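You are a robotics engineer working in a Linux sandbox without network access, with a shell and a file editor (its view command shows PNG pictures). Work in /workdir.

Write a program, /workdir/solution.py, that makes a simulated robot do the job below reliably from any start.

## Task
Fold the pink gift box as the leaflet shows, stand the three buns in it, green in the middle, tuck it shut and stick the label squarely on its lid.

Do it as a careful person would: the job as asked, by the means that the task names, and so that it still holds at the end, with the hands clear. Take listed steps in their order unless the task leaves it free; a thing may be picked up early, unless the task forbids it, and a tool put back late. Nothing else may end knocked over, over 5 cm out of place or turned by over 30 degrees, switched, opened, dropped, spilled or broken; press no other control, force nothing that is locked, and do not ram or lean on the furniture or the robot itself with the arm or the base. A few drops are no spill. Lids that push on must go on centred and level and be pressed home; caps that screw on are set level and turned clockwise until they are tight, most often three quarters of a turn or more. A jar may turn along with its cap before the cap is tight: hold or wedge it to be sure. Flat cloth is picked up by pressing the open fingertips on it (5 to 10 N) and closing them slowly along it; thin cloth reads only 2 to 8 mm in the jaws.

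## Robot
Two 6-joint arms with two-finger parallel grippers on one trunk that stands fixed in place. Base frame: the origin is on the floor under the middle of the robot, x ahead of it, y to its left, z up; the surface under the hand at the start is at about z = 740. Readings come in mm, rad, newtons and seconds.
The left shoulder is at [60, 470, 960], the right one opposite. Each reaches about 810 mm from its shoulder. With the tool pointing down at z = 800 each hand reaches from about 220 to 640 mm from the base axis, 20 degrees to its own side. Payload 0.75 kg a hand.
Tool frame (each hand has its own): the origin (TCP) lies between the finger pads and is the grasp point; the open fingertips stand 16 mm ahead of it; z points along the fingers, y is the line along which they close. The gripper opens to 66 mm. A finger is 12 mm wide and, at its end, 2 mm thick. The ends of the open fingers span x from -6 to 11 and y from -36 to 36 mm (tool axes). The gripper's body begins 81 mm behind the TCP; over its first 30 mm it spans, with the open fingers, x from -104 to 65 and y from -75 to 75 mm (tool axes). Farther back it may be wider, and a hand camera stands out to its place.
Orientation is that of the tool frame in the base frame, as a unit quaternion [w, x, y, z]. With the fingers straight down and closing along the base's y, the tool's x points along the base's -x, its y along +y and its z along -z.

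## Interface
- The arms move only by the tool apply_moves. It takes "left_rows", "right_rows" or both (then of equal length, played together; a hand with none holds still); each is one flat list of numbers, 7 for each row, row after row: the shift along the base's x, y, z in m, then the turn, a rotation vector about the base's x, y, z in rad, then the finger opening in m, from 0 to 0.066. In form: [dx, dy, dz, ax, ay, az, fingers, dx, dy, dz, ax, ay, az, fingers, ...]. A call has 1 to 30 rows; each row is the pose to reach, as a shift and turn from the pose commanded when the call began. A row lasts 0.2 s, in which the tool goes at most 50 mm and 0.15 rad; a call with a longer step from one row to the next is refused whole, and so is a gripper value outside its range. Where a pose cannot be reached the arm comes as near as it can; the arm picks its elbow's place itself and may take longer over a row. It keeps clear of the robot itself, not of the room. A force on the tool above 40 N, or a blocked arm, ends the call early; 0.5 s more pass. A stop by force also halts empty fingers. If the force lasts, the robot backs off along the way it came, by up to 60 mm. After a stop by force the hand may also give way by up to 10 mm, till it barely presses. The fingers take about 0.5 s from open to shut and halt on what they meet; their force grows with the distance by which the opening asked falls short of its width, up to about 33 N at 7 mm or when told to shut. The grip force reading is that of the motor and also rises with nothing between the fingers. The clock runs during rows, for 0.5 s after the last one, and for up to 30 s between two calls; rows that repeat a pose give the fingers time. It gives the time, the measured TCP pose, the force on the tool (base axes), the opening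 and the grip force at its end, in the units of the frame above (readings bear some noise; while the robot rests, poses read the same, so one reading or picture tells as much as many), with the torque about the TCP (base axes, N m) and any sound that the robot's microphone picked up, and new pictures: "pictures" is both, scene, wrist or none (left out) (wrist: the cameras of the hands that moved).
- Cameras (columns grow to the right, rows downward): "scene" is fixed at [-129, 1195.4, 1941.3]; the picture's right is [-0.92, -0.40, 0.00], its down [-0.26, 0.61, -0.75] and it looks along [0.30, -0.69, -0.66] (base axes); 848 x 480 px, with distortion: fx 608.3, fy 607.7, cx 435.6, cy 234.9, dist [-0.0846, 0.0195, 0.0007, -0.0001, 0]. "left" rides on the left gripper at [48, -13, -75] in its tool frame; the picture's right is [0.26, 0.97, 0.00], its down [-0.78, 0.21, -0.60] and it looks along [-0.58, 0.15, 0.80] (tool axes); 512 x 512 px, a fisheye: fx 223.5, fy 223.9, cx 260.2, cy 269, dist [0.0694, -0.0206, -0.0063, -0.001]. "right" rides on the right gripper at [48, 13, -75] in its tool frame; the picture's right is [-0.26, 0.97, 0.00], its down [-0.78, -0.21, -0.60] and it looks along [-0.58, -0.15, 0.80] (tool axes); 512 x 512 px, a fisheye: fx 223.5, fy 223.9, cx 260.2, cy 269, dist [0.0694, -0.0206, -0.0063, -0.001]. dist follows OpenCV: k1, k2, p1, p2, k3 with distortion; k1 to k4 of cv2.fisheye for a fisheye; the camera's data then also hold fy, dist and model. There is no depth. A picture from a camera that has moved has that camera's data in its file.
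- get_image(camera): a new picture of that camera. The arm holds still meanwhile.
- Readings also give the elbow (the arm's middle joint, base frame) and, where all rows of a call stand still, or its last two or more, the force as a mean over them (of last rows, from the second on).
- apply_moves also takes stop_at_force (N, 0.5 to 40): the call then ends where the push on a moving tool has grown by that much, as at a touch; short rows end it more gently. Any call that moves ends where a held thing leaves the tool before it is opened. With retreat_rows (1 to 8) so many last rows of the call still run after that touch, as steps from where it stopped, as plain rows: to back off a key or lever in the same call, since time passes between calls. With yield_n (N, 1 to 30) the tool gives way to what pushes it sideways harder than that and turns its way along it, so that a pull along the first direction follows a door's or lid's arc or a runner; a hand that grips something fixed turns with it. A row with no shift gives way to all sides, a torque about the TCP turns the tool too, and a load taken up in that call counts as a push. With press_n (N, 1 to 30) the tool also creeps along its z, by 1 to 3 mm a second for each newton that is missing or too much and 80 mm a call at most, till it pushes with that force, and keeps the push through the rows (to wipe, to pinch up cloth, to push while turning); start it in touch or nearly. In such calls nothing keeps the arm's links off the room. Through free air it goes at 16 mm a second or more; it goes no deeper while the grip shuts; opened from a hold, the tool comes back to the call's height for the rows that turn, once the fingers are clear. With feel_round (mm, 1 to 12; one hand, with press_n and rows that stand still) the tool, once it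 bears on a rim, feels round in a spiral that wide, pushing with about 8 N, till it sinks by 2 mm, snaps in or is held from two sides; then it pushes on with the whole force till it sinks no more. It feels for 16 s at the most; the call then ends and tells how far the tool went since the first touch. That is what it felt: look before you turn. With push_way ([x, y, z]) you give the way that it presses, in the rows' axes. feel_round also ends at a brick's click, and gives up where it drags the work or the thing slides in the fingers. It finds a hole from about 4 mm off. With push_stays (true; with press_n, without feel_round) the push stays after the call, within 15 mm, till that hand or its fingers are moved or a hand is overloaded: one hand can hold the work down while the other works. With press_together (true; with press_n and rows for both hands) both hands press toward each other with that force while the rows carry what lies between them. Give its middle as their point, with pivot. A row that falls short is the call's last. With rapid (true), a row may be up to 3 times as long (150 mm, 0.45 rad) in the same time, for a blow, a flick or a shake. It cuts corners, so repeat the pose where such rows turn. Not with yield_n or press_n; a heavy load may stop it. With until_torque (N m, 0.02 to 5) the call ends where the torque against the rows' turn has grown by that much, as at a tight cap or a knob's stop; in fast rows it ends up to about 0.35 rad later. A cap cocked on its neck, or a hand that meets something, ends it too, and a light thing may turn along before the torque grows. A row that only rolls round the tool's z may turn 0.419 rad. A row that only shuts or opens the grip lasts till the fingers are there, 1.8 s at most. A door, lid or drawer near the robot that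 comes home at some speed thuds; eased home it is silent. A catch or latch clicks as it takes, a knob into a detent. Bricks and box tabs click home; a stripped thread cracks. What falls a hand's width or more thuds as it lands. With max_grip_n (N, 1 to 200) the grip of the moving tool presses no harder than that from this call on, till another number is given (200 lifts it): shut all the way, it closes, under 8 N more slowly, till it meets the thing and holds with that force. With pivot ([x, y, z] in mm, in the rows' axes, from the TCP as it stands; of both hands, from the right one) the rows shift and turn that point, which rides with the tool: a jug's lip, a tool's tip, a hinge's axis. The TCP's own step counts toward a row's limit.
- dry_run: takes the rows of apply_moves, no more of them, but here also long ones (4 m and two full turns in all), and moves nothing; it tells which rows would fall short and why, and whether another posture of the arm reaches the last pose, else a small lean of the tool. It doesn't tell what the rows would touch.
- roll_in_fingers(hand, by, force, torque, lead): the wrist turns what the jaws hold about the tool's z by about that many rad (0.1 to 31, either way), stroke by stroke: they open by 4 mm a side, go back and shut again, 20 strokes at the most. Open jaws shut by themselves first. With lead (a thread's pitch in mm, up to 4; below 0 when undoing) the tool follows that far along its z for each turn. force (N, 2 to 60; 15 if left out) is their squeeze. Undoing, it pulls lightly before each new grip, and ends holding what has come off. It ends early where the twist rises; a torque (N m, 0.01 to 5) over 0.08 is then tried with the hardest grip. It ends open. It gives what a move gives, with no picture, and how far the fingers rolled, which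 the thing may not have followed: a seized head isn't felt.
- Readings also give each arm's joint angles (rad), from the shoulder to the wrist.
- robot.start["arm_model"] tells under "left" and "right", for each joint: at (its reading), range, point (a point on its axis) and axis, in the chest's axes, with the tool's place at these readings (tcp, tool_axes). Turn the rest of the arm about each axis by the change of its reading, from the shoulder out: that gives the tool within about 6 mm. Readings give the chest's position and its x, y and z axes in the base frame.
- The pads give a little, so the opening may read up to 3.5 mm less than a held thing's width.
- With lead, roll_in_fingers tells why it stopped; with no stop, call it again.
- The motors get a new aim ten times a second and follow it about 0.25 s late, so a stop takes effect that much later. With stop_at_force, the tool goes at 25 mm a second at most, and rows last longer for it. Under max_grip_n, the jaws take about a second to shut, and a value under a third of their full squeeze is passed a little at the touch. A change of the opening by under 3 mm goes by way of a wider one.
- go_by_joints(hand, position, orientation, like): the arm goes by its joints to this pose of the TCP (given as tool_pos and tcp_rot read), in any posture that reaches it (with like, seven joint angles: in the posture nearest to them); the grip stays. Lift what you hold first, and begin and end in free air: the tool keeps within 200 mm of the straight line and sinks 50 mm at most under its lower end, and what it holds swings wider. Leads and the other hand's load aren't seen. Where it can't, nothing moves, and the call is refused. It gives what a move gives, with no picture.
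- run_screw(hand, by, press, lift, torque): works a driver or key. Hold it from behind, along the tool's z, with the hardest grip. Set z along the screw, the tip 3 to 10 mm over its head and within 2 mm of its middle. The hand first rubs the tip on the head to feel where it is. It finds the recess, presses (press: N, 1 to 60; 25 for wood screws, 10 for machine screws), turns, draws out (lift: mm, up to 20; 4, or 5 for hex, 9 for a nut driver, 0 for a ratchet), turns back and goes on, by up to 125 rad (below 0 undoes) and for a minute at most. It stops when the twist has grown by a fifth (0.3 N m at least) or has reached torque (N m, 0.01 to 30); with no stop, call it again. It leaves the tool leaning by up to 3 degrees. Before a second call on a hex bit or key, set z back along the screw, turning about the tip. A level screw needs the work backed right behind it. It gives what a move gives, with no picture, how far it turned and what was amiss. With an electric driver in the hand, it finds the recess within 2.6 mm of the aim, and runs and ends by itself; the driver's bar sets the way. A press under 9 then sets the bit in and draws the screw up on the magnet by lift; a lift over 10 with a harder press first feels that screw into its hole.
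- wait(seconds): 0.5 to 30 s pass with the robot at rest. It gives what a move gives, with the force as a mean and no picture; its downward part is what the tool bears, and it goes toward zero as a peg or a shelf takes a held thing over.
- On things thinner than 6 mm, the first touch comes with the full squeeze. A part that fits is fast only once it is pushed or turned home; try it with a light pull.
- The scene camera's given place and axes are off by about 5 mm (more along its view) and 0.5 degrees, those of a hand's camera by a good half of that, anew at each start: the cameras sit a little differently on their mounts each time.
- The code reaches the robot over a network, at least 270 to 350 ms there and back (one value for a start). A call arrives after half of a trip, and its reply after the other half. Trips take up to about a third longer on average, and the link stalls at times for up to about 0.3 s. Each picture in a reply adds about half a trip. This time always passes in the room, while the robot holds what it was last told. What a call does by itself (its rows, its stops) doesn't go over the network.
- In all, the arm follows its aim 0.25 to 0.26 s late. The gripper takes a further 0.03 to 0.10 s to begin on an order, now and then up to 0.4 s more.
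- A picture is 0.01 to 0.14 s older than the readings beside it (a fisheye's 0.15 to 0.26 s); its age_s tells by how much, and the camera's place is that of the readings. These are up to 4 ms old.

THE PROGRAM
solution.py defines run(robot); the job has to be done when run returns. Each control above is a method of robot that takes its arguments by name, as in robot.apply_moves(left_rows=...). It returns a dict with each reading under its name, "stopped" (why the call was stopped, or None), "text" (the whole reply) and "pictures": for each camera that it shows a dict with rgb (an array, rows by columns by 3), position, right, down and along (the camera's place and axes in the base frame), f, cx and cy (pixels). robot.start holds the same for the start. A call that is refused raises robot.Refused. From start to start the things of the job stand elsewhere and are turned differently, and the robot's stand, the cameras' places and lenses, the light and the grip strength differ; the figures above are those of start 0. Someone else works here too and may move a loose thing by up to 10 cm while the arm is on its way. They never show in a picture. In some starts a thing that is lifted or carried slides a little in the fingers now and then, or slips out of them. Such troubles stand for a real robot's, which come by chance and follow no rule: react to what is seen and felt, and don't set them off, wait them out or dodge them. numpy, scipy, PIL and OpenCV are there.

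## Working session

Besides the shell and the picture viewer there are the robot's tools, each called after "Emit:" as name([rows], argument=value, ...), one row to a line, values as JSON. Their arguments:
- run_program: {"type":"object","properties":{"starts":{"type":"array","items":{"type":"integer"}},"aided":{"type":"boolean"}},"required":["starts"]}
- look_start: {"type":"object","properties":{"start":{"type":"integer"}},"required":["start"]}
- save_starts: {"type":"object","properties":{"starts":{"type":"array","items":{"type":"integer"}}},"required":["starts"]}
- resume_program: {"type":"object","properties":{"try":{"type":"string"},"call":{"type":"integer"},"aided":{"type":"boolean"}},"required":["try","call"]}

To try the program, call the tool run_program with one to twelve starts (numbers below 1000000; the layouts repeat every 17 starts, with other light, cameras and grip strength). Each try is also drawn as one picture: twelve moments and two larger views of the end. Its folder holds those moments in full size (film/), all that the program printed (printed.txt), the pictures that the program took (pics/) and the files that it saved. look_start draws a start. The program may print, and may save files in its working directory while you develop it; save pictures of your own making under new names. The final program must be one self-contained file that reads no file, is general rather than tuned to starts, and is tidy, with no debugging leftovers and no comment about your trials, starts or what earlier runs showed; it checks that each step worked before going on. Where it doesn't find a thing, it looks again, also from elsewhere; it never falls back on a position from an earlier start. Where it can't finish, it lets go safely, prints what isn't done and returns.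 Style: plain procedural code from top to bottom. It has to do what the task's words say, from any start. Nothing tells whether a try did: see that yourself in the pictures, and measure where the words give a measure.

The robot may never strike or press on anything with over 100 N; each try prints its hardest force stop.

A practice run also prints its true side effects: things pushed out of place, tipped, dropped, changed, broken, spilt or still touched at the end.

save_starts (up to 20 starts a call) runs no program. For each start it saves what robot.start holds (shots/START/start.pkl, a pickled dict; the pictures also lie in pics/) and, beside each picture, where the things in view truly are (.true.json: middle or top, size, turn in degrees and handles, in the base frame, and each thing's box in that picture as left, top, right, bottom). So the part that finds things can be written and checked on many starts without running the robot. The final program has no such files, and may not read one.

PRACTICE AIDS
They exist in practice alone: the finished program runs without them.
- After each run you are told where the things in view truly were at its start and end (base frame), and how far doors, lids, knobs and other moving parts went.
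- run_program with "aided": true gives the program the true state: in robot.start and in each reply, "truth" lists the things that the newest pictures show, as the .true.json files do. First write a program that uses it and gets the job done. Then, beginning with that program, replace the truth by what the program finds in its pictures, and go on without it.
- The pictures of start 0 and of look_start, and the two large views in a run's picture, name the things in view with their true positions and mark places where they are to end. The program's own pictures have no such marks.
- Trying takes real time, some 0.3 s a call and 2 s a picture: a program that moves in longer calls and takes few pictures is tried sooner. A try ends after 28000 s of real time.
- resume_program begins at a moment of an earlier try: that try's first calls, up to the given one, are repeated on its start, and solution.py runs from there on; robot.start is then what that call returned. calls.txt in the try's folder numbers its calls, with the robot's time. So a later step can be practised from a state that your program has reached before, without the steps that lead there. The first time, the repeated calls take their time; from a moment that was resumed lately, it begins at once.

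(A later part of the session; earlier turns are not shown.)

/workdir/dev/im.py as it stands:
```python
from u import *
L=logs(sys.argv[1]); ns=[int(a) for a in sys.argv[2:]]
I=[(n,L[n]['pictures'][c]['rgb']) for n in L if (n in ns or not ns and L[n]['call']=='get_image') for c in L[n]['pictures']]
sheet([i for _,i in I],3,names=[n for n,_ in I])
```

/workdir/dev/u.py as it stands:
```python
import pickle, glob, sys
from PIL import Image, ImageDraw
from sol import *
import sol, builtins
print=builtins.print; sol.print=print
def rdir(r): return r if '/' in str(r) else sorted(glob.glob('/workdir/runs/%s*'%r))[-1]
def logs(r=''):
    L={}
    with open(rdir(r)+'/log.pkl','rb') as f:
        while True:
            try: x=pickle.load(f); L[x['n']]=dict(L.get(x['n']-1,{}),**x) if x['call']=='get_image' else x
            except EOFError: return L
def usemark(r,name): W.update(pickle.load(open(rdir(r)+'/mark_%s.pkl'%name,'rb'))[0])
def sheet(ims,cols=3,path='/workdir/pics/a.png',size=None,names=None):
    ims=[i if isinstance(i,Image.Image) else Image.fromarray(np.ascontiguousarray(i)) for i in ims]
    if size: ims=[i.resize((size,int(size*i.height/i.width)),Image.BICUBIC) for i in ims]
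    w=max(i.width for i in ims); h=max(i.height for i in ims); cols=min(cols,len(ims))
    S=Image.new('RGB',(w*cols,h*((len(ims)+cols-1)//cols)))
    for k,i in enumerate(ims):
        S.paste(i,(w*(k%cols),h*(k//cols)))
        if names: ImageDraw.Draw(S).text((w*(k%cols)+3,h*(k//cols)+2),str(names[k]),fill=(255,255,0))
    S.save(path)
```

Emit:
run_program(starts=[1,3,6,7,8], aided=true)

```text
start 1: the program ran to its end; ended at 671 s after 232 calls; force stops 0; side effects: none; picture: runs/058_start1/film.png
truly, at the start (base frame, mm): pink gift box middle [357.0, -48.0, 741.0], turned -89.0 degrees; purple cased bun middle [260.0, 358.0, 759.0], turned -86.0 degrees; green cased bun middle [447.0, 227.0, 759.0], turned -66.0 degrees; purple cased bun middle [426.0, 346.0, 759.0], turned 41.0 degrees; order label middle [495.0, -322.0, 815.0], turned -100.0 degrees; pink gift box front wall middle [277.0, -50.0, 741.0], turned to 0.0 degrees (shut 90.0, open 0.0); pink gift box left inner wall middle [352.0, 148.0, 741.0], turned to -0.0 degrees (shut 90.0, open 0.0); pink gift box right outer wall middle [360.0, -181.0, 741.0], turned to -0.0 degrees (shut 90.0, open 0.0); pink gift box back wall middle [438.0, -46.0, 741.0], turned to -0.0 degrees (shut 90.0, open 0.0); pink gift box right front ear middle [281.0, -173.0, 741.0], turned to -0.0 degrees (shut 90.0, open 0.0); pink gift box left wall top middle [353.0, 116.0, 741.0], turned to -0.0 degrees (shut 90.0, open 0.0); pink gift box right back ear middle [439.0, -169.0, 741.0], turned to 0.0 degrees (shut 90.0, open 0.0); pink gift box right wall top middle [361.0, -213.0, 741.0], turned to -0.0 degrees (shut 90.0, open 0.0); pink gift box left outer wall middle [354.0, 84.0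, 741.0], turned to -0.0 degrees (shut 90.0, open 0.0); pink gift box right inner wall middle [362.0, -245.0, 741.0], turned to -0.0 degrees (shut 90.0, open 0.0); pink gift box left front ear middle [275.0, 72.0, 741.0], turned to -0.0 degrees (shut 90.0, open 0.0)
truly, at the end (base frame, mm): pink gift box middle [374.0, 38.0, 741.0], turned -88.0 degrees; purple cased bun middle [260.0, 358.0, 759.0], turned -86.0 degrees; green cased bun middle [359.0, 327.0, 759.0], turned -57.0 degrees; order label middle [495.0, -322.0, 815.0], turned -100.0 degrees; pink gift box left lid wing middle [432.0, 153.0, 849.0], turned to -0.2 degrees (shut 90.0, open 0.0); pink gift box tuck flap middle [442.0, 40.0, 924.0], turned to -0.0 degrees (shut 90.0, open 0.0); pink gift box lid middle [435.0, 40.0, 849.0], turned to -0.0 degrees (shut 90.0, open 0.0); pink gift box right inner wall middle [378.0, -86.0, 810.0], turned to 68.4 degrees (shut 90.0, open 0.0); pink gift box right front ear middle [348.0, -65.0, 770.0], turned to 84.7 degrees (shut 90.0, open 0.0); pink gift box front wall middle [322.0, 36.0, 770.0], turned to 88.6 degrees (shut 90.0, open 0.0); pink gift box right wall top middle [379.0, -105.0, 788.0], turned to 20.5 degrees (shut 90.0, open 0.0); pink gift box left back ear middle [424.0, 162.0, 769.0], turned to -0.6 degrees (shut 90.0, open 0.0); pink gift box right lid wing middle [440.0, -73.0, 849.0], turned to -1.3 degrees (shut 90.0, open 0.0); pink gift box right outer wall middle [378.0, -85.0, 763.0], turned to 48.4 degrees (shut 90.0, open 0.0); pink gift box left front ear middle [313.0, 157.0, 769.0], turned to -13.7 degrees (shut 90.0, open 0.0); pink gift box right back ear middle [409.0, -65.0, 771.0], turned to 81.5 degrees (shut 90.0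, open 0.0)
truly, parts that move: pink gift box front wall turns from 90 (shut) to 0 (open) degrees: 0 at the start, 0 to 149.3 on the way, 88.6 at the end; pink gift box left inner wall turns from 90 (shut) to 0 (open) degrees: -0 at the start, -0 to 2.8 on the way, 1.1 at the end; pink gift box right outer wall turns from 90 (shut) to 0 (open) degrees: -0 at the start, -1.9 to 93 on the way, 48.4 at the end; pink gift box back wall turns from 90 (shut) to 0 (open) degrees: -0 at the start, -0.2 to 144.6 on the way, 84.8 at the end; pink gift box right front ear turns from 90 (shut) to 0 (open) degrees: -0 at the start, -30.4 to 143.9 on the way, 84.7 at the end; pink gift box left wall top turns from 90 (shut) to 0 (open) degrees: -0 at the start, -0 to 3.9 on the way, 1 at the end; pink gift box right back ear turns from 90 (shut) to 0 (open) degrees: 0 at the start, -7.9 to 133.7 on the way, 81.5 at the end; pink gift box right wall top turns from 90 (shut) to 0 (open) degrees: -0 at the start, -0.5 to 76 on the way, 20.5 at the end
play:253 < travel:361 < arrive:981 < grip_back_wall:1279 < square_walls:1471 < fold_side:1452 < <lambda>:1970 < steps:2081 < dev:2102 < run:2011 Trouble("the arm stopped: row 13 (row 13: the arm can't take that pose from this posture; short by 6.0 mm and 0.087 rad)")

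start 3: the program ran to its end; ended at 681 s after 253 calls; force stops 0; side effects: gift box back is still touched; gift box left back ear is still touched; picture: runs/058_start3/film.png
truly, at the start (base frame, mm): pink gift box middle [334.0, 21.0, 741.0], turned -113.0 degrees; purple cased bun middle [291.0, 332.0, 759.0], turned -121.0 degrees; green cased bun middle [414.0, 332.0, 759.0], turned -20.0 degrees; purple cased bun middle [573.0, 296.0, 759.0], turned 41.0 degrees; order label middle [417.0, -360.0, 815.0], turned -84.0 degrees; pink gift box back wall middle [408.0, -11.0, 741.0], turned to -0.0 degrees (shut 90.0, open 0.0); pink gift box right back ear middle [359.0, -123.0, 741.0], turned to 0.0 degrees (shut 90.0, open 0.0); pink gift box right outer wall middle [282.0, -101.0, 741.0], turned to -0.0 degrees (shut 90.0, open 0.0); pink gift box right wall top middle [270.0, -131.0, 741.0], turned to -0.0 degrees (shut 90.0, open 0.0); pink gift box front wall middle [260.0, 52.0, 741.0], turned to 0.0 degrees (shut 90.0, open 0.0); pink gift box lid middle [481.0, -41.0, 741.0], turned to -0.0 degrees (shut 90.0, open 0.0); pink gift box right front ear middle [214.0, -61.0, 741.0], turned to -0.0 degrees (shut 90.0, open 0.0); pink gift box left inner wall middle [411.0, 202.0, 741.0], turned to -0.0 degrees (shut 90.0, open 0.0); pink gift box right lid wing middle [437.0, -146.0, 741.0], turned to 0.0 degrees (shut 90.0, open 0.0); pink gift box left front ear middle [309.0, 165.0, 741.0], turned to -0.0 degrees (shut 90.0, open 0.0); pink gift box right inner wall middle [257.0, -160.0, 741.0], turned to -0.0 degrees (shut 90.0, open 0.0)
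truly, at the end (base frame, mm): pink gift box middle [372.0, 71.0, 743.0], turned -82.0 degrees; purple cased bun middle [291.0, 332.0, 759.0], turned -121.0 degrees; green cased bun middle [416.0, 390.0, 759.0], turned -16.0 degrees; purple cased bun middle [579.0, 392.0, 759.0], turned 41.0 degrees; order label middle [417.0, -360.0, 815.0], turned -84.0 degrees; pink gift box left back ear middle [407.0, 199.0, 769.0], turned to -2.4 degrees (shut 90.0, open 0.0); pink gift box left lid wing middle [406.0, 191.0, 849.0], turned to -0.3 degrees (shut 90.0, open 0.0); pink gift box left outer wall middle [355.0, 202.0, 742.0], turned to 1.0 degrees (shut 90.0, open 0.0); pink gift box right inner wall middle [387.0, -42.0, 807.0], turned to 69.0 degrees (shut 90.0, open 0.0); pink gift box right wall top middle [391.0, -68.0, 793.0], turned to 37.4 degrees (shut 90.0, open 0.0); pink gift box left wall top middle [350.0, 234.0, 742.0], turned to 0.3 degrees (shut 90.0, open 0.0); pink gift box right lid wing middle [436.0, -33.0, 853.0], turned to -0.3 degrees (shut 90.0, open 0.0); pink gift box back wall middle [422.0, 78.0, 772.0], turned to 91.8 degrees (shut 90.0, open 0.0); pink gift box lid middle [421.0, 79.0, 851.0], turned to -1.4 degrees (shut 90.0, open 0.0); pink gift box right front ear middle [354.0, -34.0, 774.0], turned to 84.4 degrees (shut 90.0, open 0.0); pink gift box left front ear middle [297.0, 184.0, 768.0], turned to -13.0 degrees (shut 90.0, open 0.0)
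truly, parts that move: pink gift box back wall turns from 90 (shut) to 0 (open) degrees: -0 at the start, -0 to 143.6 on the way, 91.8 at the end; pink gift box right back ear turns from 90 (shut) to 0 (open) degrees: 0 at the start, -5.4 to 133.1 on the way, 87.6 at the end; pink gift box right outer wall turns from 90 (shut) to 0 (open) degrees: -0 at the start, -0.3 to 93.2 on the way, 50.5 at the end; pink gift box right wall top turns from 90 (shut) to 0 (open) degrees: -0 at the start, -0.5 to 72.4 on the way, 37.4 at the end; pink gift box front wall turns from 90 (shut) to 0 (open) degrees: 0 at the start, 0 to 148.9 on the way, 83.9 at the end; pink gift box lid turns from 90 (shut) to 0 (open) degrees: -0 at the start, -4.4 to -0 on the way, -1.4 at the end; pink gift box right front ear turns from 90 (shut) to 0 (open) degrees: -0 at the start, -29.2 to 143.5 on the way, 84.4 at the end; pink gift box left inner wall turns from 90 (shut) to 0 (open) degrees: -0 at the start, -0.1 to -0 on the way, -0.1 at the end
lock_side:1492 < fold_side:1454 < <lambda>:1970 < steps:2081 < dev:2102 < run:2011 Trouble('the right tab has not clicked home')

start 6: the program ran to its end; ended at 97 s after 44 calls; force stops 0; side effects: none; picture: runs/058_start6/film.png
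truly, at the start (base frame, mm): pink gift box middle [339.0, 16.0, 741.0], turned -80.0 degrees; purple cased bun middle [305.0, 371.0, 759.0], turned -108.0 degrees; green cased bun middle [403.0, 310.0, 759.0], turned -19.0 degrees; purple cased bun middle [523.0, 255.0, 759.0], turned 15.0 degrees; order label middle [431.0, -343.0, 815.0], turned -87.0 degrees; pink gift box right outer wall middle [362.0, -114.0, 741.0], turned to -0.0 degrees (shut 90.0, open 0.0); pink gift box right front ear middle [282.0, -118.0, 741.0], turned to -0.0 degrees (shut 90.0, open 0.0); pink gift box right wall top middle [367.0, -146.0, 741.0], turned to -0.0 degrees (shut 90.0, open 0.0); pink gift box right back ear middle [438.0, -91.0, 741.0], turned to 0.0 degrees (shut 90.0, open 0.0); pink gift box front wall middle [260.0, 3.0, 741.0], turned to 0.0 degrees (shut 90.0, open 0.0); pink gift box back wall middle [419.0, 30.0, 741.0], turned to -0.0 degrees (shut 90.0, open 0.0); pink gift box right inner wall middle [373.0, -177.0, 741.0], turned to -0.0 degrees (shut 90.0, open 0.0); pink gift box right lid wing middle [516.0, -68.0, 741.0], turned to 0.0 degrees (shut 90.0, open 0.0); pink gift box lid middle [496.0, 43.0, 741.0], turned to -0.0 degrees (shut 90.0, open 0.0); pink gift box left outer wall middle [317.0, 147.0, 741.0], turned to -0.0 degrees (shut 90.0, open 0.0); pink gift box left front ear middle [240.0, 123.0, 741.0], turned to -0.0 degrees (shut 90.0, open 0.0)
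truly, at the end (base frame, mm): pink gift box middle [339.0, 16.0, 741.0], turned -80.0 degrees; purple cased bun middle [305.0, 371.0, 759.0], turned -108.0 degrees; green cased bun middle [403.0, 310.0, 759.0], turned -19.0 degrees; purple cased bun middle [523.0, 255.0, 759.0], turned 15.0 degrees; order label middle [431.0, -343.0, 815.0], turned -87.0 degrees; label feeder middle [479.0, -341.0, 777.0], turned -87.0 degrees; pink gift box right inner wall middle [373.0, -177.0, 741.0], turned to -0.0 degrees (shut 90.0, open 0.0); pink gift box right wall top middle [367.0, -146.0, 741.0], turned to -0.0 degrees (shut 90.0, open 0.0); pink gift box left inner wall middle [306.0, 210.0, 741.0], turned to -0.0 degrees (shut 90.0, open 0.0); pink gift box right front ear middle [282.0, -118.0, 741.0], turned to -0.0 degrees (shut 90.0, open 0.0); pink gift box right outer wall middle [362.0, -114.0, 741.0], turned to -0.0 degrees (shut 90.0, open 0.0); pink gift box left wall top middle [311.0, 179.0, 741.0], turned to -0.0 degrees (shut 90.0, open 0.0); pink gift box left back ear middle [396.0, 150.0, 741.0], turned to 0.0 degrees (shut 90.0, open 0.0); pink gift box left lid wing middle [477.0, 155.0, 741.0], turned to 0.0 degrees (shut 90.0, open 0.0); pink gift box left outer wall middle [317.0, 147.0, 741.0], turned to -0.0 degrees (shut 90.0, open 0.0); enamel mug middle [758.0, 560.0, 780.0], turned 50.0 degrees
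truly, parts that move: pink gift box right outer wall turns from 90 (shut) to 0 (open) degrees: -0 at the start, -0 to -0 on the way, -0 at the end; pink gift box right front ear turns from 90 (shut) to 0 (open) degrees: -0 at the start, -0 to -0 on the way, -0 at the end; pink gift box right wall top turns from 90 (shut) to 0 (open) degrees: -0 at the start, -0 to -0 on the way, -0 at the end; pink gift box right back ear turns from 90 (shut) to 0 (open) degrees: 0 at the start, 0 to 0 on the way, 0 at the end; pink gift box front wall turns from 90 (shut) to 0 (open) degrees: 0 at the start, 0 to 0 on the way, 0 at the end; pink gift box back wall turns from 90 (shut) to 0 (open) degrees: -0 at the start, -0 to -0 on the way, -0 at the end; pink gift box right inner wall turns from 90 (shut) to 0 (open) degrees: -0 at the start, -0 to -0 on the way, -0 at the end; pink gift box right lid wing turns from 90 (shut) to 0 (open) degrees: 0 at the start, 0 to 0 on the way, 0 at the end
survey_buns:1518 < clear_buns:1590 < steps:2081 < dev:2102 < run:2011 Trouble('only 1 of 3 buns are seen standing on the table')

start 7: the program ran to its end; ended at 689 s after 261 calls; force stops 1, the hardest at 44 N; side effects: gift box back is still touched; gift box lid is still touched; gift box right side is still touched; gift box right roll is still touched; gift box right inner is still touched; picture: runs/058_start7/film.png
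truly, at the start (base frame, mm): pink gift box middle [336.0, -39.0, 741.0], turned -68.0 degrees; purple cased bun middle [241.0, 274.0, 759.0], turned -85.0 degrees; green cased bun middle [509.0, 221.0, 759.0], turned -39.0 degrees; purple cased bun middle [488.0, 335.0, 759.0], turned 23.0 degrees; order label middle [320.0, -385.0, 815.0], turned -100.0 degrees; pink gift box left inner wall middle [262.0, 143.0, 741.0], turned to -0.0 degrees (shut 90.0, open 0.0); pink gift box left wall top middle [274.0, 114.0, 741.0], turned to -0.0 degrees (shut 90.0, open 0.0); pink gift box front wall middle [262.0, -69.0, 741.0], turned to 0.0 degrees (shut 90.0, open 0.0); pink gift box left back ear middle [363.0, 105.0, 741.0], turned to 0.0 degrees (shut 90.0, open 0.0); pink gift box left outer wall middle [286.0, 84.0, 741.0], turned to -0.0 degrees (shut 90.0, open 0.0); pink gift box left front ear middle [217.0, 45.0, 741.0], turned to -0.0 degrees (shut 90.0, open 0.0); pink gift box left lid wing middle [441.0, 126.0, 741.0], turned to 0.0 degrees (shut 90.0, open 0.0); pink gift box back wall middle [411.0, -8.0, 741.0], turned to -0.0 degrees (shut 90.0, open 0.0); pink gift box right front ear middle [309.0, -182.0, 741.0], turned to -0.0 degrees (shut 90.0, open 0.0); pink gift box right outer wall middle [386.0, -161.0, 741.0], turned to -0.0 degrees (shut 90.0, open 0.0); pink gift box right wall top middle [399.0, -191.0, 741.0], turned to -0.0 degrees (shut 90.0, open 0.0)
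truly, at the end (base frame, mm): pink gift box middle [375.0, 53.0, 741.0], turned -85.0 degrees; purple cased bun middle [267.0, 331.0, 759.0], turned -56.0 degrees; green cased bun middle [575.0, 392.0, 759.0], turned -39.0 degrees; purple cased bun middle [487.0, 393.0, 759.0], turned 32.0 degrees; order label middle [320.0, -385.0, 815.0], turned -100.0 degrees; pink gift box right inner wall middle [382.0, -35.0, 797.0], turned to 114.7 degrees (shut 90.0, open 0.0); pink gift box right wall top middle [384.0, -62.0, 802.0], turned to 2.5 degrees (shut 90.0, open 0.0); pink gift box left back ear middle [416.0, 179.0, 769.0], turned to -1.8 degrees (shut 90.0, open 0.0); pink gift box right outer wall middle [384.0, -56.0, 770.0], turned to 78.5 degrees (shut 90.0, open 0.0); pink gift box right front ear middle [350.0, -36.0, 768.0], turned to 125.0 degrees (shut 90.0, open 0.0); pink gift box left lid wing middle [413.0, 170.0, 850.0], turned to 0.4 degrees (shut 90.0, open 0.0); pink gift box right back ear middle [411.0, -45.0, 768.0], turned to 89.0 degrees (shut 90.0, open 0.0); pink gift box right lid wing middle [432.0, -56.0, 850.0], turned to -1.3 degrees (shut 90.0, open 0.0); pink gift box left outer wall middle [365.0, 185.0, 742.0], turned to 0.8 degrees (shut 90.0, open 0.0); pink gift box left wall top middle [362.0, 217.0, 742.0], turned to 0.7 degrees (shut 90.0, open 0.0); pink gift box back wall middle [425.0, 57.0, 771.0], turned to 92.1 degrees (shut 90.0, open 0.0)
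truly, parts that move: pink gift box left inner wall turns from 90 (shut) to 0 (open) degrees: -0 at the start, -0 to 0.2 on the way, 0.1 at the end; pink gift box left wall top turns from 90 (shut) to 0 (open) degrees: -0 at the start, -0 to 1.3 on the way, 0.7 at the end; pink gift box front wall turns from 90 (shut) to 0 (open) degrees: 0 at the start, 0 to 148.7 on the way, 87.8 at the end; pink gift box left back ear turns from 90 (shut) to 0 (open) degrees: 0 at the start, -17.3 to 60 on the way, -1.8 at the end; pink gift box left outer wall turns from 90 (shut) to 0 (open) degrees: -0 at the start, -0 to 1.4 on the way, 0.8 at the end; pink gift box left front ear turns from 90 (shut) to 0 (open) degrees: -0 at the start, -28.1 to -0 on the way, -11.8 at the end; pink gift box left lid wing turns from 90 (shut) to 0 (open) degrees: 0 at the start, -11 to 1.3 on the way, 0.4 at the end; pink gift box back wall turns from 90 (shut) to 0 (open) degrees: -0 at the start, -0.1 to 143.6 on the way, 92.1 at the end
play:253 < move:293 < roll_side:1395 < lock_side:1483 < fold_side:1454 < <lambda>:1970 < steps:2081 < dev:2102 < run:2011 Trouble('the arm stopped: stopped in row 7 (right hand): the force on the tool passed its limit at 44 N (the readings are from after the stop); the commanded pose is now the measured one')

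start 8: the program ran to its end; ended at 607 s after 216 calls; force stops 1, the hardest at 40 N; side effects: none; picture: runs/058_start8/film.png
truly, at the start (base frame, mm): pink gift box middle [335.0, -20.0, 741.0], turned -58.0 degrees; purple cased bun middle [325.0, 218.0, 759.0], turned -51.0 degrees; green cased bun middle [398.0, 338.0, 759.0], turned -29.0 degrees; purple cased bun middle [555.0, 278.0, 759.0], turned 3.0 degrees; order label middle [415.0, -384.0, 815.0], turned -81.0 degrees; pink gift box right outer wall middle [405.0, -133.0, 741.0], turned to -0.0 degrees (shut 90.0, open 0.0); pink gift box front wall middle [267.0, -62.0, 741.0], turned to 0.0 degrees (shut 90.0, open 0.0); pink gift box right front ear middle [332.0, -166.0, 741.0], turned to -0.0 degrees (shut 90.0, open 0.0); pink gift box right wall top middle [422.0, -160.0, 741.0], turned to -0.0 degrees (shut 90.0, open 0.0); pink gift box back wall middle [404.0, 22.0, 741.0], turned to -0.0 degrees (shut 90.0, open 0.0); pink gift box right back ear middle [467.0, -83.0, 741.0], turned to 0.0 degrees (shut 90.0, open 0.0); pink gift box right inner wall middle [438.0, -187.0, 741.0], turned to -0.0 degrees (shut 90.0, open 0.0); pink gift box left lid wing middle [412.0, 160.0, 741.0], turned to 0.0 degrees (shut 90.0, open 0.0); pink gift box left back ear middle [339.0, 126.0, 741.0], turned to 0.0 degrees (shut 90.0, open 0.0); pink gift box left front ear middle [204.0, 43.0, 741.0], turned to -0.0 degrees (shut 90.0, open 0.0); pink gift box lid middle [471.0, 64.0, 741.0], turned to -0.0 degrees (shut 90.0, open 0.0)
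truly, at the end (base frame, mm): pink gift box middle [384.0, 58.0, 741.0], turned -85.0 degrees; purple cased bun middle [325.0, 331.0, 759.0], turned -51.0 degrees; order label middle [415.0, -384.0, 815.0], turned -81.0 degrees; pink gift box left lid wing middle [438.0, 177.0, 849.0], turned to 0.2 degrees (shut 90.0, open 0.0); pink gift box tuck flap middle [458.0, 65.0, 923.0], turned to -0.0 degrees (shut 90.0, open 0.0); pink gift box lid middle [448.0, 64.0, 849.0], turned to -0.6 degrees (shut 90.0, open 0.0); pink gift box right inner wall middle [395.0, -72.0, 814.0], turned to 66.8 degrees (shut 90.0, open 0.0); pink gift box right front ear middle [363.0, -45.0, 770.0], turned to 86.8 degrees (shut 90.0, open 0.0); pink gift box front wall middle [331.0, 54.0, 770.0], turned to 88.1 degrees (shut 90.0, open 0.0); pink gift box right wall top middle [396.0, -85.0, 788.0], turned to 6.7 degrees (shut 90.0, open 0.0); pink gift box left back ear middle [427.0, 185.0, 769.0], turned to -1.0 degrees (shut 90.0, open 0.0); pink gift box right outer wall middle [395.0, -64.0, 763.0], turned to 48.4 degrees (shut 90.0, open 0.0); pink gift box left front ear middle [316.0, 175.0, 769.0], turned to -12.3 degrees (shut 90.0, open 0.0); pink gift box right lid wing middle [459.0, -48.0, 849.0], turned to -1.4 degrees (shut 90.0, open 0.0); pink gift box right back ear middle [425.0, -42.0, 772.0], turned to 80.1 degrees (shut 90.0, open 0.0); pink gift box back wall middle [438.0, 63.0, 770.0], turned to 83.2 degrees (shut 90.0, open 0.0)
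truly, parts that move: pink gift box right outer wall turns from 90 (shut) to 0 (open) degrees: -0 at the start, -1.9 to 92.5 on the way, 48.4 at the end; pink gift box front wall turns from 90 (shut) to 0 (open) degrees: 0 at the start, 0 to 148.5 on the way, 88.1 at the end; pink gift box right front ear turns from 90 (shut) to 0 (open) degrees: -0 at the start, -27.8 to 141.5 on the way, 86.8 at the end; pink gift box right wall top turns from 90 (shut) to 0 (open) degrees: -0 at the start, -0.3 to 76.5 on the way, 6.7 at the end; pink gift box back wall turns from 90 (shut) to 0 (open) degrees: -0 at the start, -0.1 to 143.6 on the way, 83.2 at the end; pink gift box right back ear turns from 90 (shut) to 0 (open) degrees: 0 at the start, -4.7 to 134.1 on the way, 80.1 at the end; pink gift box right inner wall turns from 90 (shut) to 0 (open) degrees: -0 at the start, -0 to 111.4 on the way, 66.8 at the end; pink gift box left lid wing turns from 90 (shut) to 0 (open) degrees: 0 at the start, -11 to 1.3 on the way, 0.2 at the end
play:253 < travel:361 < arrive:981 < grip_back_wall:1279 < square_walls:1471 < fold_side:1452 < <lambda>:1970 < steps:2081 < dev:2102 < run:2011 Trouble("the arm stopped: row 13 (row 13: the arm can't take that pose from this posture; short by 8.0 mm and 0.122 rad)")
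```

```bash
cd /workdir && for s in 1 3 7 8; do echo == $s; grep '^\[' runs/058_start$s/log.txt | sed -n '/MARK right_ears/,$p' | head -14 | cut -c1-150; done; grep buns runs/058_start6/log.txt | head -4 | cut -c1-200
```

```text
== 1
[171] MARK right_ears call 171 t 473.2 real 442
[174] lifted r miss 0.0 -0.9 3.1 F -2.6 4.5 4.2 g 30.0 | 374 45 741 h0 t0 RBE=99 RFE=107 RIW=45 ROW=93 RWT=34
[176] see r 1 q0.74 [370  48   0] err [-1.1  0.7 -0.1] s1.0 ROW=50/50~1 RIW=23/24~3
[183] deep l miss 0.0 -1.0 -2.1 F -2.6 1.7 1.7 g 2.2 | 374 45 742 h0 t0 BW=71 FW=88 LLW=-1 L=-0 RFE=85 RIW=24
[184] held l miss 1.4 -0.3 -2.2 F 4.3 -2.7 2.7 g 2.2 | 375 45 742 h0 t0 BW=92
[186] see r 1 q0.85 [371  48   1] err [-0.5  0.4  0.5] s0.7 BW=91/92~1
[186] MARK right_lifted call 186 t 525.8 real 496
[188] deep r miss -4.1 0.7 -1.1 F -1.6 2.2 2.1 g 26.8 | 375 45 741 h0 t0 RBE=89 RFE=89 RIW=87 RLW=-2 ROW=89 RWT=76
[189] apply_moves {'stopped': 'stopped in row 7 (right hand): the held thing left the tool; the commanded pose is now the measured one', 'stopped in r
[192] pinched r miss -4.5 1.7 -6.0 F -1.0 -1.4 9.7 g 8.8 | 375 43 742 h1 t0 FW=81 LBE=-2 RIW=112 ROW=90 RWT=68
[194] see r 1 q0.51 [371  42   2] err [-0.6 -3.3  0.8] s2.1 RBE=78/87~3 ROW=46/50~6 RIW=32/65~5
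[196] see r 1 q0.61 [373  37   2] err [ 0.7 -8.2  0.6] s1.7 ROW=62/nan~2 RIW=25/65~5
[198] see r 2 q0.64 [372  50   2] err [-0.2  4.   0.7] s1.2 ROW=50/nan~1 RIW=22/65~4
[200] deep r miss -3.3 -11.2 18.3 F -5.9 1.3 20.2 g 56.4 | 375 50 742 h-1 t0 FW=83 LBE=5 RFE=104 RIW=113 ROW=79 RWT=2
== 3
[160] MARK right_ears call 160 t 427.6 real 395
[163] lifted r miss -0.2 -1.7 2.4 F -2.5 4.8 2.5 g 30.4 | 369 46 741 h0 t0 RBE=99 RFE=106 RIW=49 ROW=93 RWT=33
[165] see r 1 q0.78 [371  46   0] err [-0.4 -0.2 -0.2] s0.9 ROW=50/50~1 RIW=24/26~3
[172] deep l miss 0.1 -0.5 0.7 F -3.2 2.2 2.4 g 2.0 | 370 45 742 h0 t0 FW=88 LLW=-1 L=-0 RFE=84 RIW=26
[173] held l miss 0.6 -0.5 0.7 F 4.2 -1.1 5.1 g 2.0 | 370 45 741 h0 t0 BW=92 LBE=-0
[175] see r 1 q0.82 [371  45   0] err [-1.9 -0.   0.6] s0.7 BW=91/92~1
[175] MARK right_lifted call 175 t 479.4 real 442
[177] deep r miss -2.7 0.8 -0.0 F -1.0 1.2 3.0 g 24.4 | 370 45 741 h0 t0 RBE=89 RFE=89 RIW=90 RLW=-2 ROW=88 RWT=72
[180] pinched r miss -3.9 1.5 -5.3 F -0.5 -2.5 8.7 g 8.6 | 370 44 741 h1 t0 FW=81 RIW=112 ROW=90 RWT=68
[182] see r 1 q0.58 [373  44   2] err [-0.9  0.5  1.2] s0.9 RBE=78/88~3 ROW=41/50~3 RIW=49/64~7
[184] see r 2 q0.69 [373  45   1] err [-0.3  1.7  0.6] s0.5 ROW=49/nan~1 RIW=23/64~4
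[186] deep r miss -3.1 1.6 -2.3 F -0.7 1.3 1.9 g 24.8 | 370 45 742 h0 t0 RIW=105 RWT=60
[189] pinched r miss -4.6 1.0 -5.2 F -1.8 0.1 10.8 g 8.6 | 370 44 741 h0 t0 RIW=115 RWT=65
[191] see r 1 q0.51 [371  44   3] err [-2.1  0.8  2.3] s1.3 RBE=78/88~3 ROW=36/50~3 RIW=39/68~4
== 7
[191] MARK right_ears call 191 t 493.1 real 443
[194] lifted r miss -0.0 -0.1 3.0 F -2.5 5.6 3.4 g 30.4 | 370 47 741 h1 t0 RBE=99 RFE=107 RIW=46 ROW=93 RWT=34
[196] see r 1 q0.75 [370  46   0] err [ 0.1 -0.1 -0. ] s1.0 ROW=50/50~1 RIW=23/24~3
[203] deep l miss -0.8 -1.0 0.7 F -2.9 1.3 2.3 g 2.2 | 370 46 742 h1 t0 FW=88 LLW=-1 L=-0 RFE=84 RIW=24
[204] held l miss 0.4 -1.0 0.1 F 3.1 -2.4 3.6 g 2.2 | 370 46 741 h1 t0 BW=92
[206] see r 1 q0.76 [370  45   1] err [ 0.2 -0.   0.3] s0.8 BW=91/92~1
[206] MARK right_lifted call 206 t 546.6 real 500
[208] deep r miss -3.2 1.5 -2.5 F -1.0 1.1 1.5 g 25.9 | 371 46 742 h1 t0 FW=86 RBE=89 RFE=89 RIW=95 RLW=-2 ROW=89 RWT=69
[211] pinched r miss -4.0 0.6 -5.8 F -1.5 -3.2 9.8 g 8.5 | 371 46 741 h2 t0 FW=81 LBE=-2 RIW=112 ROW=90
[213] see r 1 q0.65 [372  38   2] err [ 0.6 -6.1  0.7] s0.9 RBE=78/88~3 ROW=53/50~2 RIW=28/65~4
[215] see r 2 q0.70 [372  46   2] err [0.6 1.7 0.7] s0.6 ROW=49/nan~1 RIW=23/65~4
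[217] deep r miss -4.3 1.1 -3.2 F -0.8 0.5 1.3 g 25.8 | 370 46 742 h1 t0 FW=83 RIW=104 ROW=89 RWT=59
[220] pinched r miss -3.9 0.9 -5.9 F -3.1 -1.1 12.2 g 8.5 | 371 46 741 h1 t0 RIW=115 ROW=90 RWT=65
[222] see r 1 q0.74 [372  39   2] err [ 0.9 -5.5  0.5] s0.9 RBE=78/88~3 ROW=53/50~1 RIW=30/68~4
== 8
[164] MARK right_ears call 164 t 433.4 real 404
[167] lifted r miss -0.3 -1.2 2.2 F -2.3 4.4 2.6 g 30.8 | 375 48 741 h0 t0 RBE=98 RFE=103 RIW=47 ROW=92 RWT=34
[169] see r 1 q0.76 [371  45   0] err [-0.6  0.2 -0.1] s1.0 ROW=50/50~1 RIW=23/24~3
[176] deep l miss -0.5 -1.8 -0.1 F -2.0 1.4 1.5 g 2.2 | 376 47 742 h1 t0 FW=88 LLW=-1 L=-0 RFE=84 RIW=24
[177] held l miss 0.3 -0.7 -0.8 F 4.5 -2.3 4.0 g 2.2 | 376 48 742 h1 t0 BW=92
[179] see r 1 q0.74 [371  45   1] err [-0.9  0.1 -0. ] s0.8 BW=91/92~1
[179] MARK right_lifted call 179 t 484.8 real 448
[181] deep r miss -3.7 -0.7 -0.7 F -0.3 0.4 2.5 g 26.6 | 376 49 741 h0 t0 FW=87 RBE=89 RFE=89 RIW=84 RLW=-2 ROW=88 RWT=76
[182] apply_moves {'stopped': 'stopped in row 6 (right hand): the held thing left the tool; the commanded pose is now the measured one', 'stopped in r
[185] pinched r miss -4.4 1.4 -5.6 F -0.6 -3.4 8.7 g 8.6 | 376 47 742 h1 t0 FW=83 RIW=111 ROW=90 RWT=69
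[187] see r 1 q0.51 [372  37   2] err [ 0.1 -5.7  1.6] s1.6 FW=89/83~2 RBE=79/88~3 ROW=49/51~3 RIW=31/65~4
[189] see r 1 q0.67 [374  43   1] err [ 1.4 -0.3  0.7] s1.7 ROW=55/nan~2 RIW=22/65~5
[191] see r 1 q0.42 [371  39   1] err [-1.2 -5.2  0. ] s5.3 FW=89/83~3 ROW=65/nan~5 RIW=19/65~5
[193] see r 1 q0.59 [373  41   1] err [ 0.7 -2.8  0.9] s1.2 ROW=38/nan~7 RIW=106/65~9
[12] buns [('green', array([404. , 311.8, 740. ]))]
[14] buns [('green', array([404. , 311.8, 740. ]))]
[16] buns [('green', array([404. , 311.8, 740. ]))]
[18] buns [('green', array([404. , 311.8, 740. ]))]
```

```bash
cd /workdir && cat dev/srch.py | head -30; cat dev/t1.py | head -20; cat dev/geom.py | head -50; cat f.sh
```

```text
from u import *
import geom, itertools
PP={k:geom.panel_points(v[3],6) for k,v in PANELS.items()}
def setup(): 
    class R: start=pickle.load(open('/workdir/shots/2/start.pkl','rb'))
    begin(R)
def cardpts(folds,skip=()):
    o,B=box_frame(W['place']); out=[]
    for k in PP:
        if k in skip: continue
        t,R=panel_frame(k,folds); P=o+(t+PP[k]@R.T)@B.T
        if P[:,2].max()>745: out.append(P)
    return np.vstack(out)
def score(hand,pt,P,near=14):
    qs=postures(hand,pt['p'],pt['R'])
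    if not qs: return (-99,)*4
    j=max(min((q-Q_LOW).min(),(Q_HIGH-q).min(),abs(q[4])) for q in qs)
    c=geom.cloud(pt['p'],pt['R'],pt['gap']); a=np.vstack([v for k,v in c.items() if k[0]!='f']); f=np.vstack(list(c.values()))
    return (geom.clear(pt['p'],pt['R'],pt['gap'],P[norm(P-pt['p'])>near])[0],a[:,2].min()-740,np.maximum(f[:,0]-185,f[:,2]-838).min(),j*50)
from srch import *
setup(); W['place']=vec(374,45,0); res=[]
F=lambda b:{'back wall':b,'front wall':85,'right back ear':78,'right front ear':84,'right outer wall':50,'right wall top':17,'right inner wall':23}
P={b:cardpts(F(b)) for b in (73,92)}
for w,l,c,y in itertools.product((30,45,60),(40,50,60,70),(90,135,180,225,270,315,0,45),(75,90)):
    R=grip_axes(w,l,c); sc=[]
    for b in P:
        t,M=panel_frame('back wall',{'back wall':b}); sc.append(score('right',at('right',t+M@vec(97,y,-5),R,0),P[b],30))
    sc=np.min(sc,0); res.append((sc.min(),w,l,c,y,sc))
for r in sorted(res,key=lambda r:-r[0])[:8]: print(r[1:])
"""Convex stand-ins for the gripper, for offline clearance checks. Tip frame: origin at TIP, tool axes."""
import numpy as np, itertools, cv2
from scipy.spatial import ConvexHull
def box(x,y,b): return np.array([(i-3,j,-k) for i in x for j in y for k in b],float)
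def finger(s): return np.r_[box((-1.5,8),(0,2*s),(0,)),box((-20,20),(0,20*s),(45,)),box((-27,27),(0,28*s),(65,95))]
RAW={'f+':finger(1),'f-':finger(-1),'rail':box((-30,35),(-78,78),(95,115)),'eye':box((35,64),(-28,28),(88,112)),'cam':box((-110,-30),(-30,30),(110,155)),'body':box((-30,35),(-35,35),(115,240))}
def prep(v):
    h=ConvexHull(v); pts=[v]
    for a,b,c in v[h.simplices]:
        n=int(max(np.linalg.norm(a-b),np.linalg.norm(a-c))/14)+1
        pts.append(np.array([a+(b-a)*i/n+(c-a)*j/n for i in range(n+1) for j in range(n+1-i)]))
    return np.unique(h.equations.round(4),axis=0),np.unique(np.concatenate(pts).round(1),axis=0),v[h.simplices]
PARTS={k:prep(v) for k,v in RAW.items()}
def off(k,gap): return np.array([0,{'f+':1,'f-':-1}.get(k,0)*gap/2,0])
def clear(p,R,gap,pts):
    loc=(pts-p)@R
    return min((((loc-off(k,gap))@e[:,:3].T+e[:,3]).max(1).min(),k) for k,(e,_,_) in PARTS.items())
def cloud(p,R,gap): return {k:p+(c+off(k,gap))@R.T for k,(_,c,_) in PARTS.items()}
def panel_points(outline,step=4):
    lo,hi=outline.min(0),outline.max(0); o=outline.astype(np.float32)
    P=[(x,y) for x in np.arange(lo[0],hi[0],step) for y in np.arange(lo[1],hi[1],step) if cv2.pointPolygonTest(o,(float(x),float(y)),False)>=0]
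    for a,b in zip(outline,np.roll(outline,1,0)): P+=list(np.linspace(a,b,int(np.linalg.norm(a-b)/2)+2))
    return np.c_[np.array(P),np.full(len(P),1.45)]
#!/bin/bash
# fake runs on layouts; output /tmp/fake/N.txt
cd /workdir; echo "$@" | tr ' ' '\n' | OMP_NUM_THREADS=1 OPENBLAS_NUM_THREADS=1 xargs -P2 -I{} sh -c 'python3 dev/fake.py {} > /tmp/fake/{}.txt 2>&1'
for n in "$@"; do echo "$n: $(tail -1 /tmp/fake/$n.txt | cut -c1-30) $(grep -h 'TROUBLE\|Error\|Trouble\|side y\|tight' /tmp/fake/$n/log.txt | cut -c1-140 | tr '\n' ';') $(grep -h 'label [0-9]' /tmp/fake/$n/log.txt | cut -c1-15)"; done
```

```bash
cd /workdir && cat src/37_spots.py; python3 dev/im.py 058_start6 12 14 >/dev/null; ls pics | head
```

```text
# ---------------------------------------------------------------- seeing buns and the label

RIM = 16.5
LABEL_Z = 815.4


def plane_grid(origin, axes, half_u, half_v, step):
    u, v = np.meshgrid(*[np.arange(-half, half + step / 2, step) for half in (half_u, half_v)], indexing="ij")
    return origin + u[..., None] * axes[:, 0] + v[..., None] * axes[:, 1]


def find_spots(view, colour, radius, grid):
    """Round patches of a colour on a plane, the best first: their scores and their middles."""
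    red, green, blue = cv2.split(view["smooth"])
    if colour == "purple":
        mask = (blue > 1.2 * green + 3) & (blue > 1.06 * red) & (view["pink"] > 0.07)
    else:
        mask = (blue < 0.5 * green - 5) & (red > 0.7 * green) & (red < 1.1 * green)
    mask = sample(mask.astype(np.float32), project(view, grid))
    step = norm(grid[1, 0] - grid[0, 0])
    reach = int(1.5 * radius / step) * step
    far = norm(plane_grid(np.zeros(3), np.eye(3), reach, reach, step)) / radius
    inside, round_it = far < 0.95, (far > 1.25) & (far < 1.5)
    scores = cv2.filter2D(mask, -1, np.float32(inside / inside.sum() - round_it / round_it.sum()), borderType=cv2.BORDER_CONSTANT)
    spots = []
    while scores.max() > 0.45:
        p = grid[np.unravel_index(scores.argmax(), scores.shape)]
        for _ in range(3):
            weight = mask * (norm(grid - p) < 1.3 * radius)
            p = np.tensordot(weight, grid) / weight.sum()
        spots.append((scores.max(), p))
        scores[norm(grid - p) < 2 * radius] = 0
    return spots


def whiteness(view):
    return np.log(view["smooth"].min(2) + 20) - 8 * np.abs(view["pink"])


def find_buns(view, grid):
    """Colour, foot and plainness of each bun whose case has its rim in the grid's plane."""
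    ring = np.array([(cos(a), sin(a), 0) for a in range(0, 360, 6)])
    white, buns = whiteness(view), []
    for colour in ("purple", "green"):
        for _, middle in find_spots(view, colour, 19, grid + 4 * UP):
            tries = plane_grid(middle - 4 * UP, np.eye(3), 8, 8, 1).reshape(-1, 1, 3)
            on, off = (sample(white, project(view, tries + radius * ring)) for radius in (27, 30))
            rim = np.clip(on - off, -0.3, 0.9).mean(1)
            buns.append((colour, tries[rim.argmax(), 0] - RIM * UP, rim.max()))
    return buns


def find_label(view, origin, axes, half):
    """The label's middle and its turn (degrees) in a plane, from its purple disc and its outline; or None."""
    spots = find_spots(view, "purple", 10, plane_grid(origin, axes, half, half, 1))
    sides = [(u, 25 * s, 0, s) for u in range(-32, 33, 4) for s in (1, -1)]
    sides += [(35 * s, v, s, 0) for v in range(-22, 23, 4) for s in (1, -1)]
    points, outs = np.array(sides)[:, :2], np.array(sides)[:, 2:]
    white = whiteness(view)

    def contrast(middle, turned, width):
        flat = (axes @ rz(turned))[:, :2].T
        inner, outer = sample(white, project(view, middle + np.array([points - width * outs, points + width * outs]) @ flat))
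        return np.mean(np.clip(inner - outer, -0.2, 0.9))

    for _, disc in spots[:3]:
        turned = max(range(-180, 180, 2), key=lambda a: contrast(disc - axes @ rz(a)[:, 0] * 21, a, 2.5))
        middle = disc - axes @ rz(turned)[:, 0] * 21
        for step in (1.5, 1, 0.6, 0.4, 0.25):
            tries = [(middle + axes @ vec(u, v, 0) * step, turned + 1.5 * a * step)
                     for u in (0, -1, 1) for v in (0, -1, 1) for a in (0, -1, 1)]
            middle, turned = max(tries, key=lambda x: contrast(*x, 0.4 + step))
        if contrast(middle, turned, 2) > 0.35:
            return middle, turned
    return None
a.png
blank.png
leaf.png
scenes_a.png
scenes_b.png
```

View /workdir/pics/a.png

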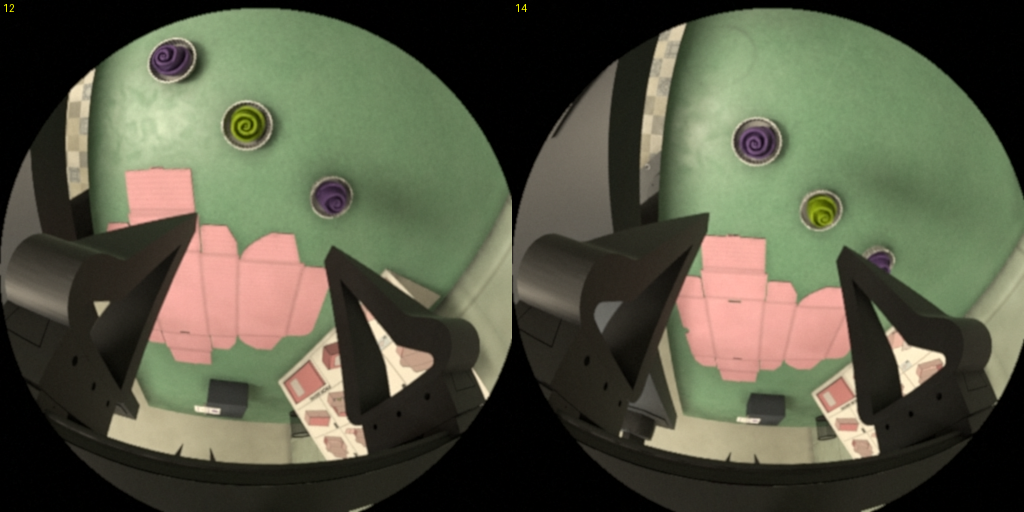

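```bash
cd /workdir && sed -n 1,75p src/20_see.py; cat dev/u.py
```

```text
# ---------------------------------------------------------------- cameras

def hand_camera(hand, q, cal=None):
    """True place and axes (right, down, along) of a hand's camera."""
    cal = W[hand]["cal"] if cal is None else cal
    p, R = tip_pose(hand, q, cal)
    place, axes = W[hand]["mount"]
    return p + R @ (place + cal[12:15]), R @ turn(cal[15:18] / 1000) @ axes


def given_camera(picture):
    axes = np.array([picture["right"], picture["down"], picture["along"]], float).T
    return vec(*picture["position"]), turn(turn_of(axes))


def note_cameras():
    start = W["robot"].start
    for hand in HANDS:
        p, R = tip(hand)
        place, axes = given_camera(start["pictures"][hand])
        W[hand]["mount"] = R.T @ (place - p), R.T @ axes
    W["scene"] = given_camera(start["pictures"]["scene"])


def view_of(camera, reply):
    """A picture with its camera's pose and the channels that the searches use."""
    view = dict(reply["pictures"][camera], camera=camera)
    view["joints"] = {hand: read_joints(reply, hand) for hand in HANDS}
    view["gaps"] = {hand: reply[hand + "_finger_gap"] for hand in HANDS}
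    view["at"], view["axes"] = W["scene"] if camera == "scene" else hand_camera(camera, view["joints"][camera])
    rgb = view["smooth"] = cv2.GaussianBlur(np.asarray(view["rgb"], np.float32), (0, 0), 0.6)
    view["pink"] = rgb @ np.float32([0.65, -1, 0.35]) / (rgb[..., 0] + rgb[..., 1] + 20)
    return view


def look(camera):
    reply = W["robot"].get_image(camera=camera)
    if "left_tool_pos" in reply:
        take_reply(reply)
    return view_of(camera, dict(W["reply"], pictures=reply["pictures"]))


def to_pixels(view, c):
    """Pixels of points given in the camera's axes."""
    d = view["dist"]
    if view["model"] == "fisheye":
        r = np.hypot(c[..., 0], c[..., 1]) + 1e-9
        t = np.arctan2(r, c[..., 2])
        t2 = np.minimum(t * t, 2.0)
        k = t * (1 + t2 * (d[0] + t2 * (d[1] + t2 * (d[2] + t2 * d[3])))) / r
        x, y = k * c[..., 0], k * c[..., 1]
    else:
        depth = np.maximum(c[..., 2], 1)
        a, b = c[..., 0] / depth, c[..., 1] / depth
        r2 = np.minimum(a * a + b * b, 1.5)
        k = 1 + r2 * (d[0] + r2 * (d[1] + r2 * d[4]))
        x = a * k + 2 * d[2] * a * b + d[3] * (r2 + 2 * a * a)
        y = b * k + d[2] * (r2 + 2 * b * b) + 2 * d[3] * a * b
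    return np.stack([view["f"] * x + view["cx"], view["fy"] * y + view["cy"]], -1)


def project(view, points):
    return to_pixels(view, (points - view["at"]) @ view["axes"])


def rays(view, pixels):
    """Directions in the base frame of the rays through pixels."""
    pixels = np.asarray(pixels, float).reshape(-1, 2)
    x, y = (pixels[:, 0] - view["cx"]) / view["f"], (pixels[:, 1] - view["cy"]) / view["fy"]
    d = vec(*view["dist"])
    if view["model"] == "fisheye":
        r, t = np.hypot(x, y) + 1e-9, np.linspace(0, 1.4, 500)
        t = np.interp(r, t * np.polyval(np.r_[d[::-1], 1], t * t), t)
import pickle, glob, sys
from PIL import Image, ImageDraw
from sol import *
import sol, builtins
print=builtins.print; sol.print=print
def rdir(r): return r if '/' in str(r) else sorted(glob.glob('/workdir/runs/%s*'%r))[-1]
def logs(r=''):
    L={}
    with open(rdir(r)+'/log.pkl','rb') as f:
        while True:
            try: x=pickle.load(f); L[x['n']]=dict(L.get(x['n']-1,{}),**x) if x['call']=='get_image' else x
            except EOFError: return L
def usemark(r,name): W.update(pickle.load(open(rdir(r)+'/mark_%s.pkl'%name,'rb'))[0])
def sheet(ims,cols=3,path='/workdir/pics/a.png',size=None,names=None):
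    ims=[i if isinstance(i,Image.Image) else Image.fromarray(np.ascontiguousarray(i)) for i in ims]
    if size: ims=[i.resize((size,int(size*i.height/i.width)),Image.BICUBIC) for i in ims]
    w=max(i.width for i in ims); h=max(i.height for i in ims); cols=min(cols,len(ims))
    S=Image.new('RGB',(w*cols,h*((len(ims)+cols-1)//cols)))
    for k,i in enumerate(ims):
        S.paste(i,(w*(k%cols),h*(k//cols)))
        if names: ImageDraw.Draw(S).text((w*(k%cols)+3,h*(k//cols)+2),str(names[k]),fill=(255,255,0))
    S.save(path)
```

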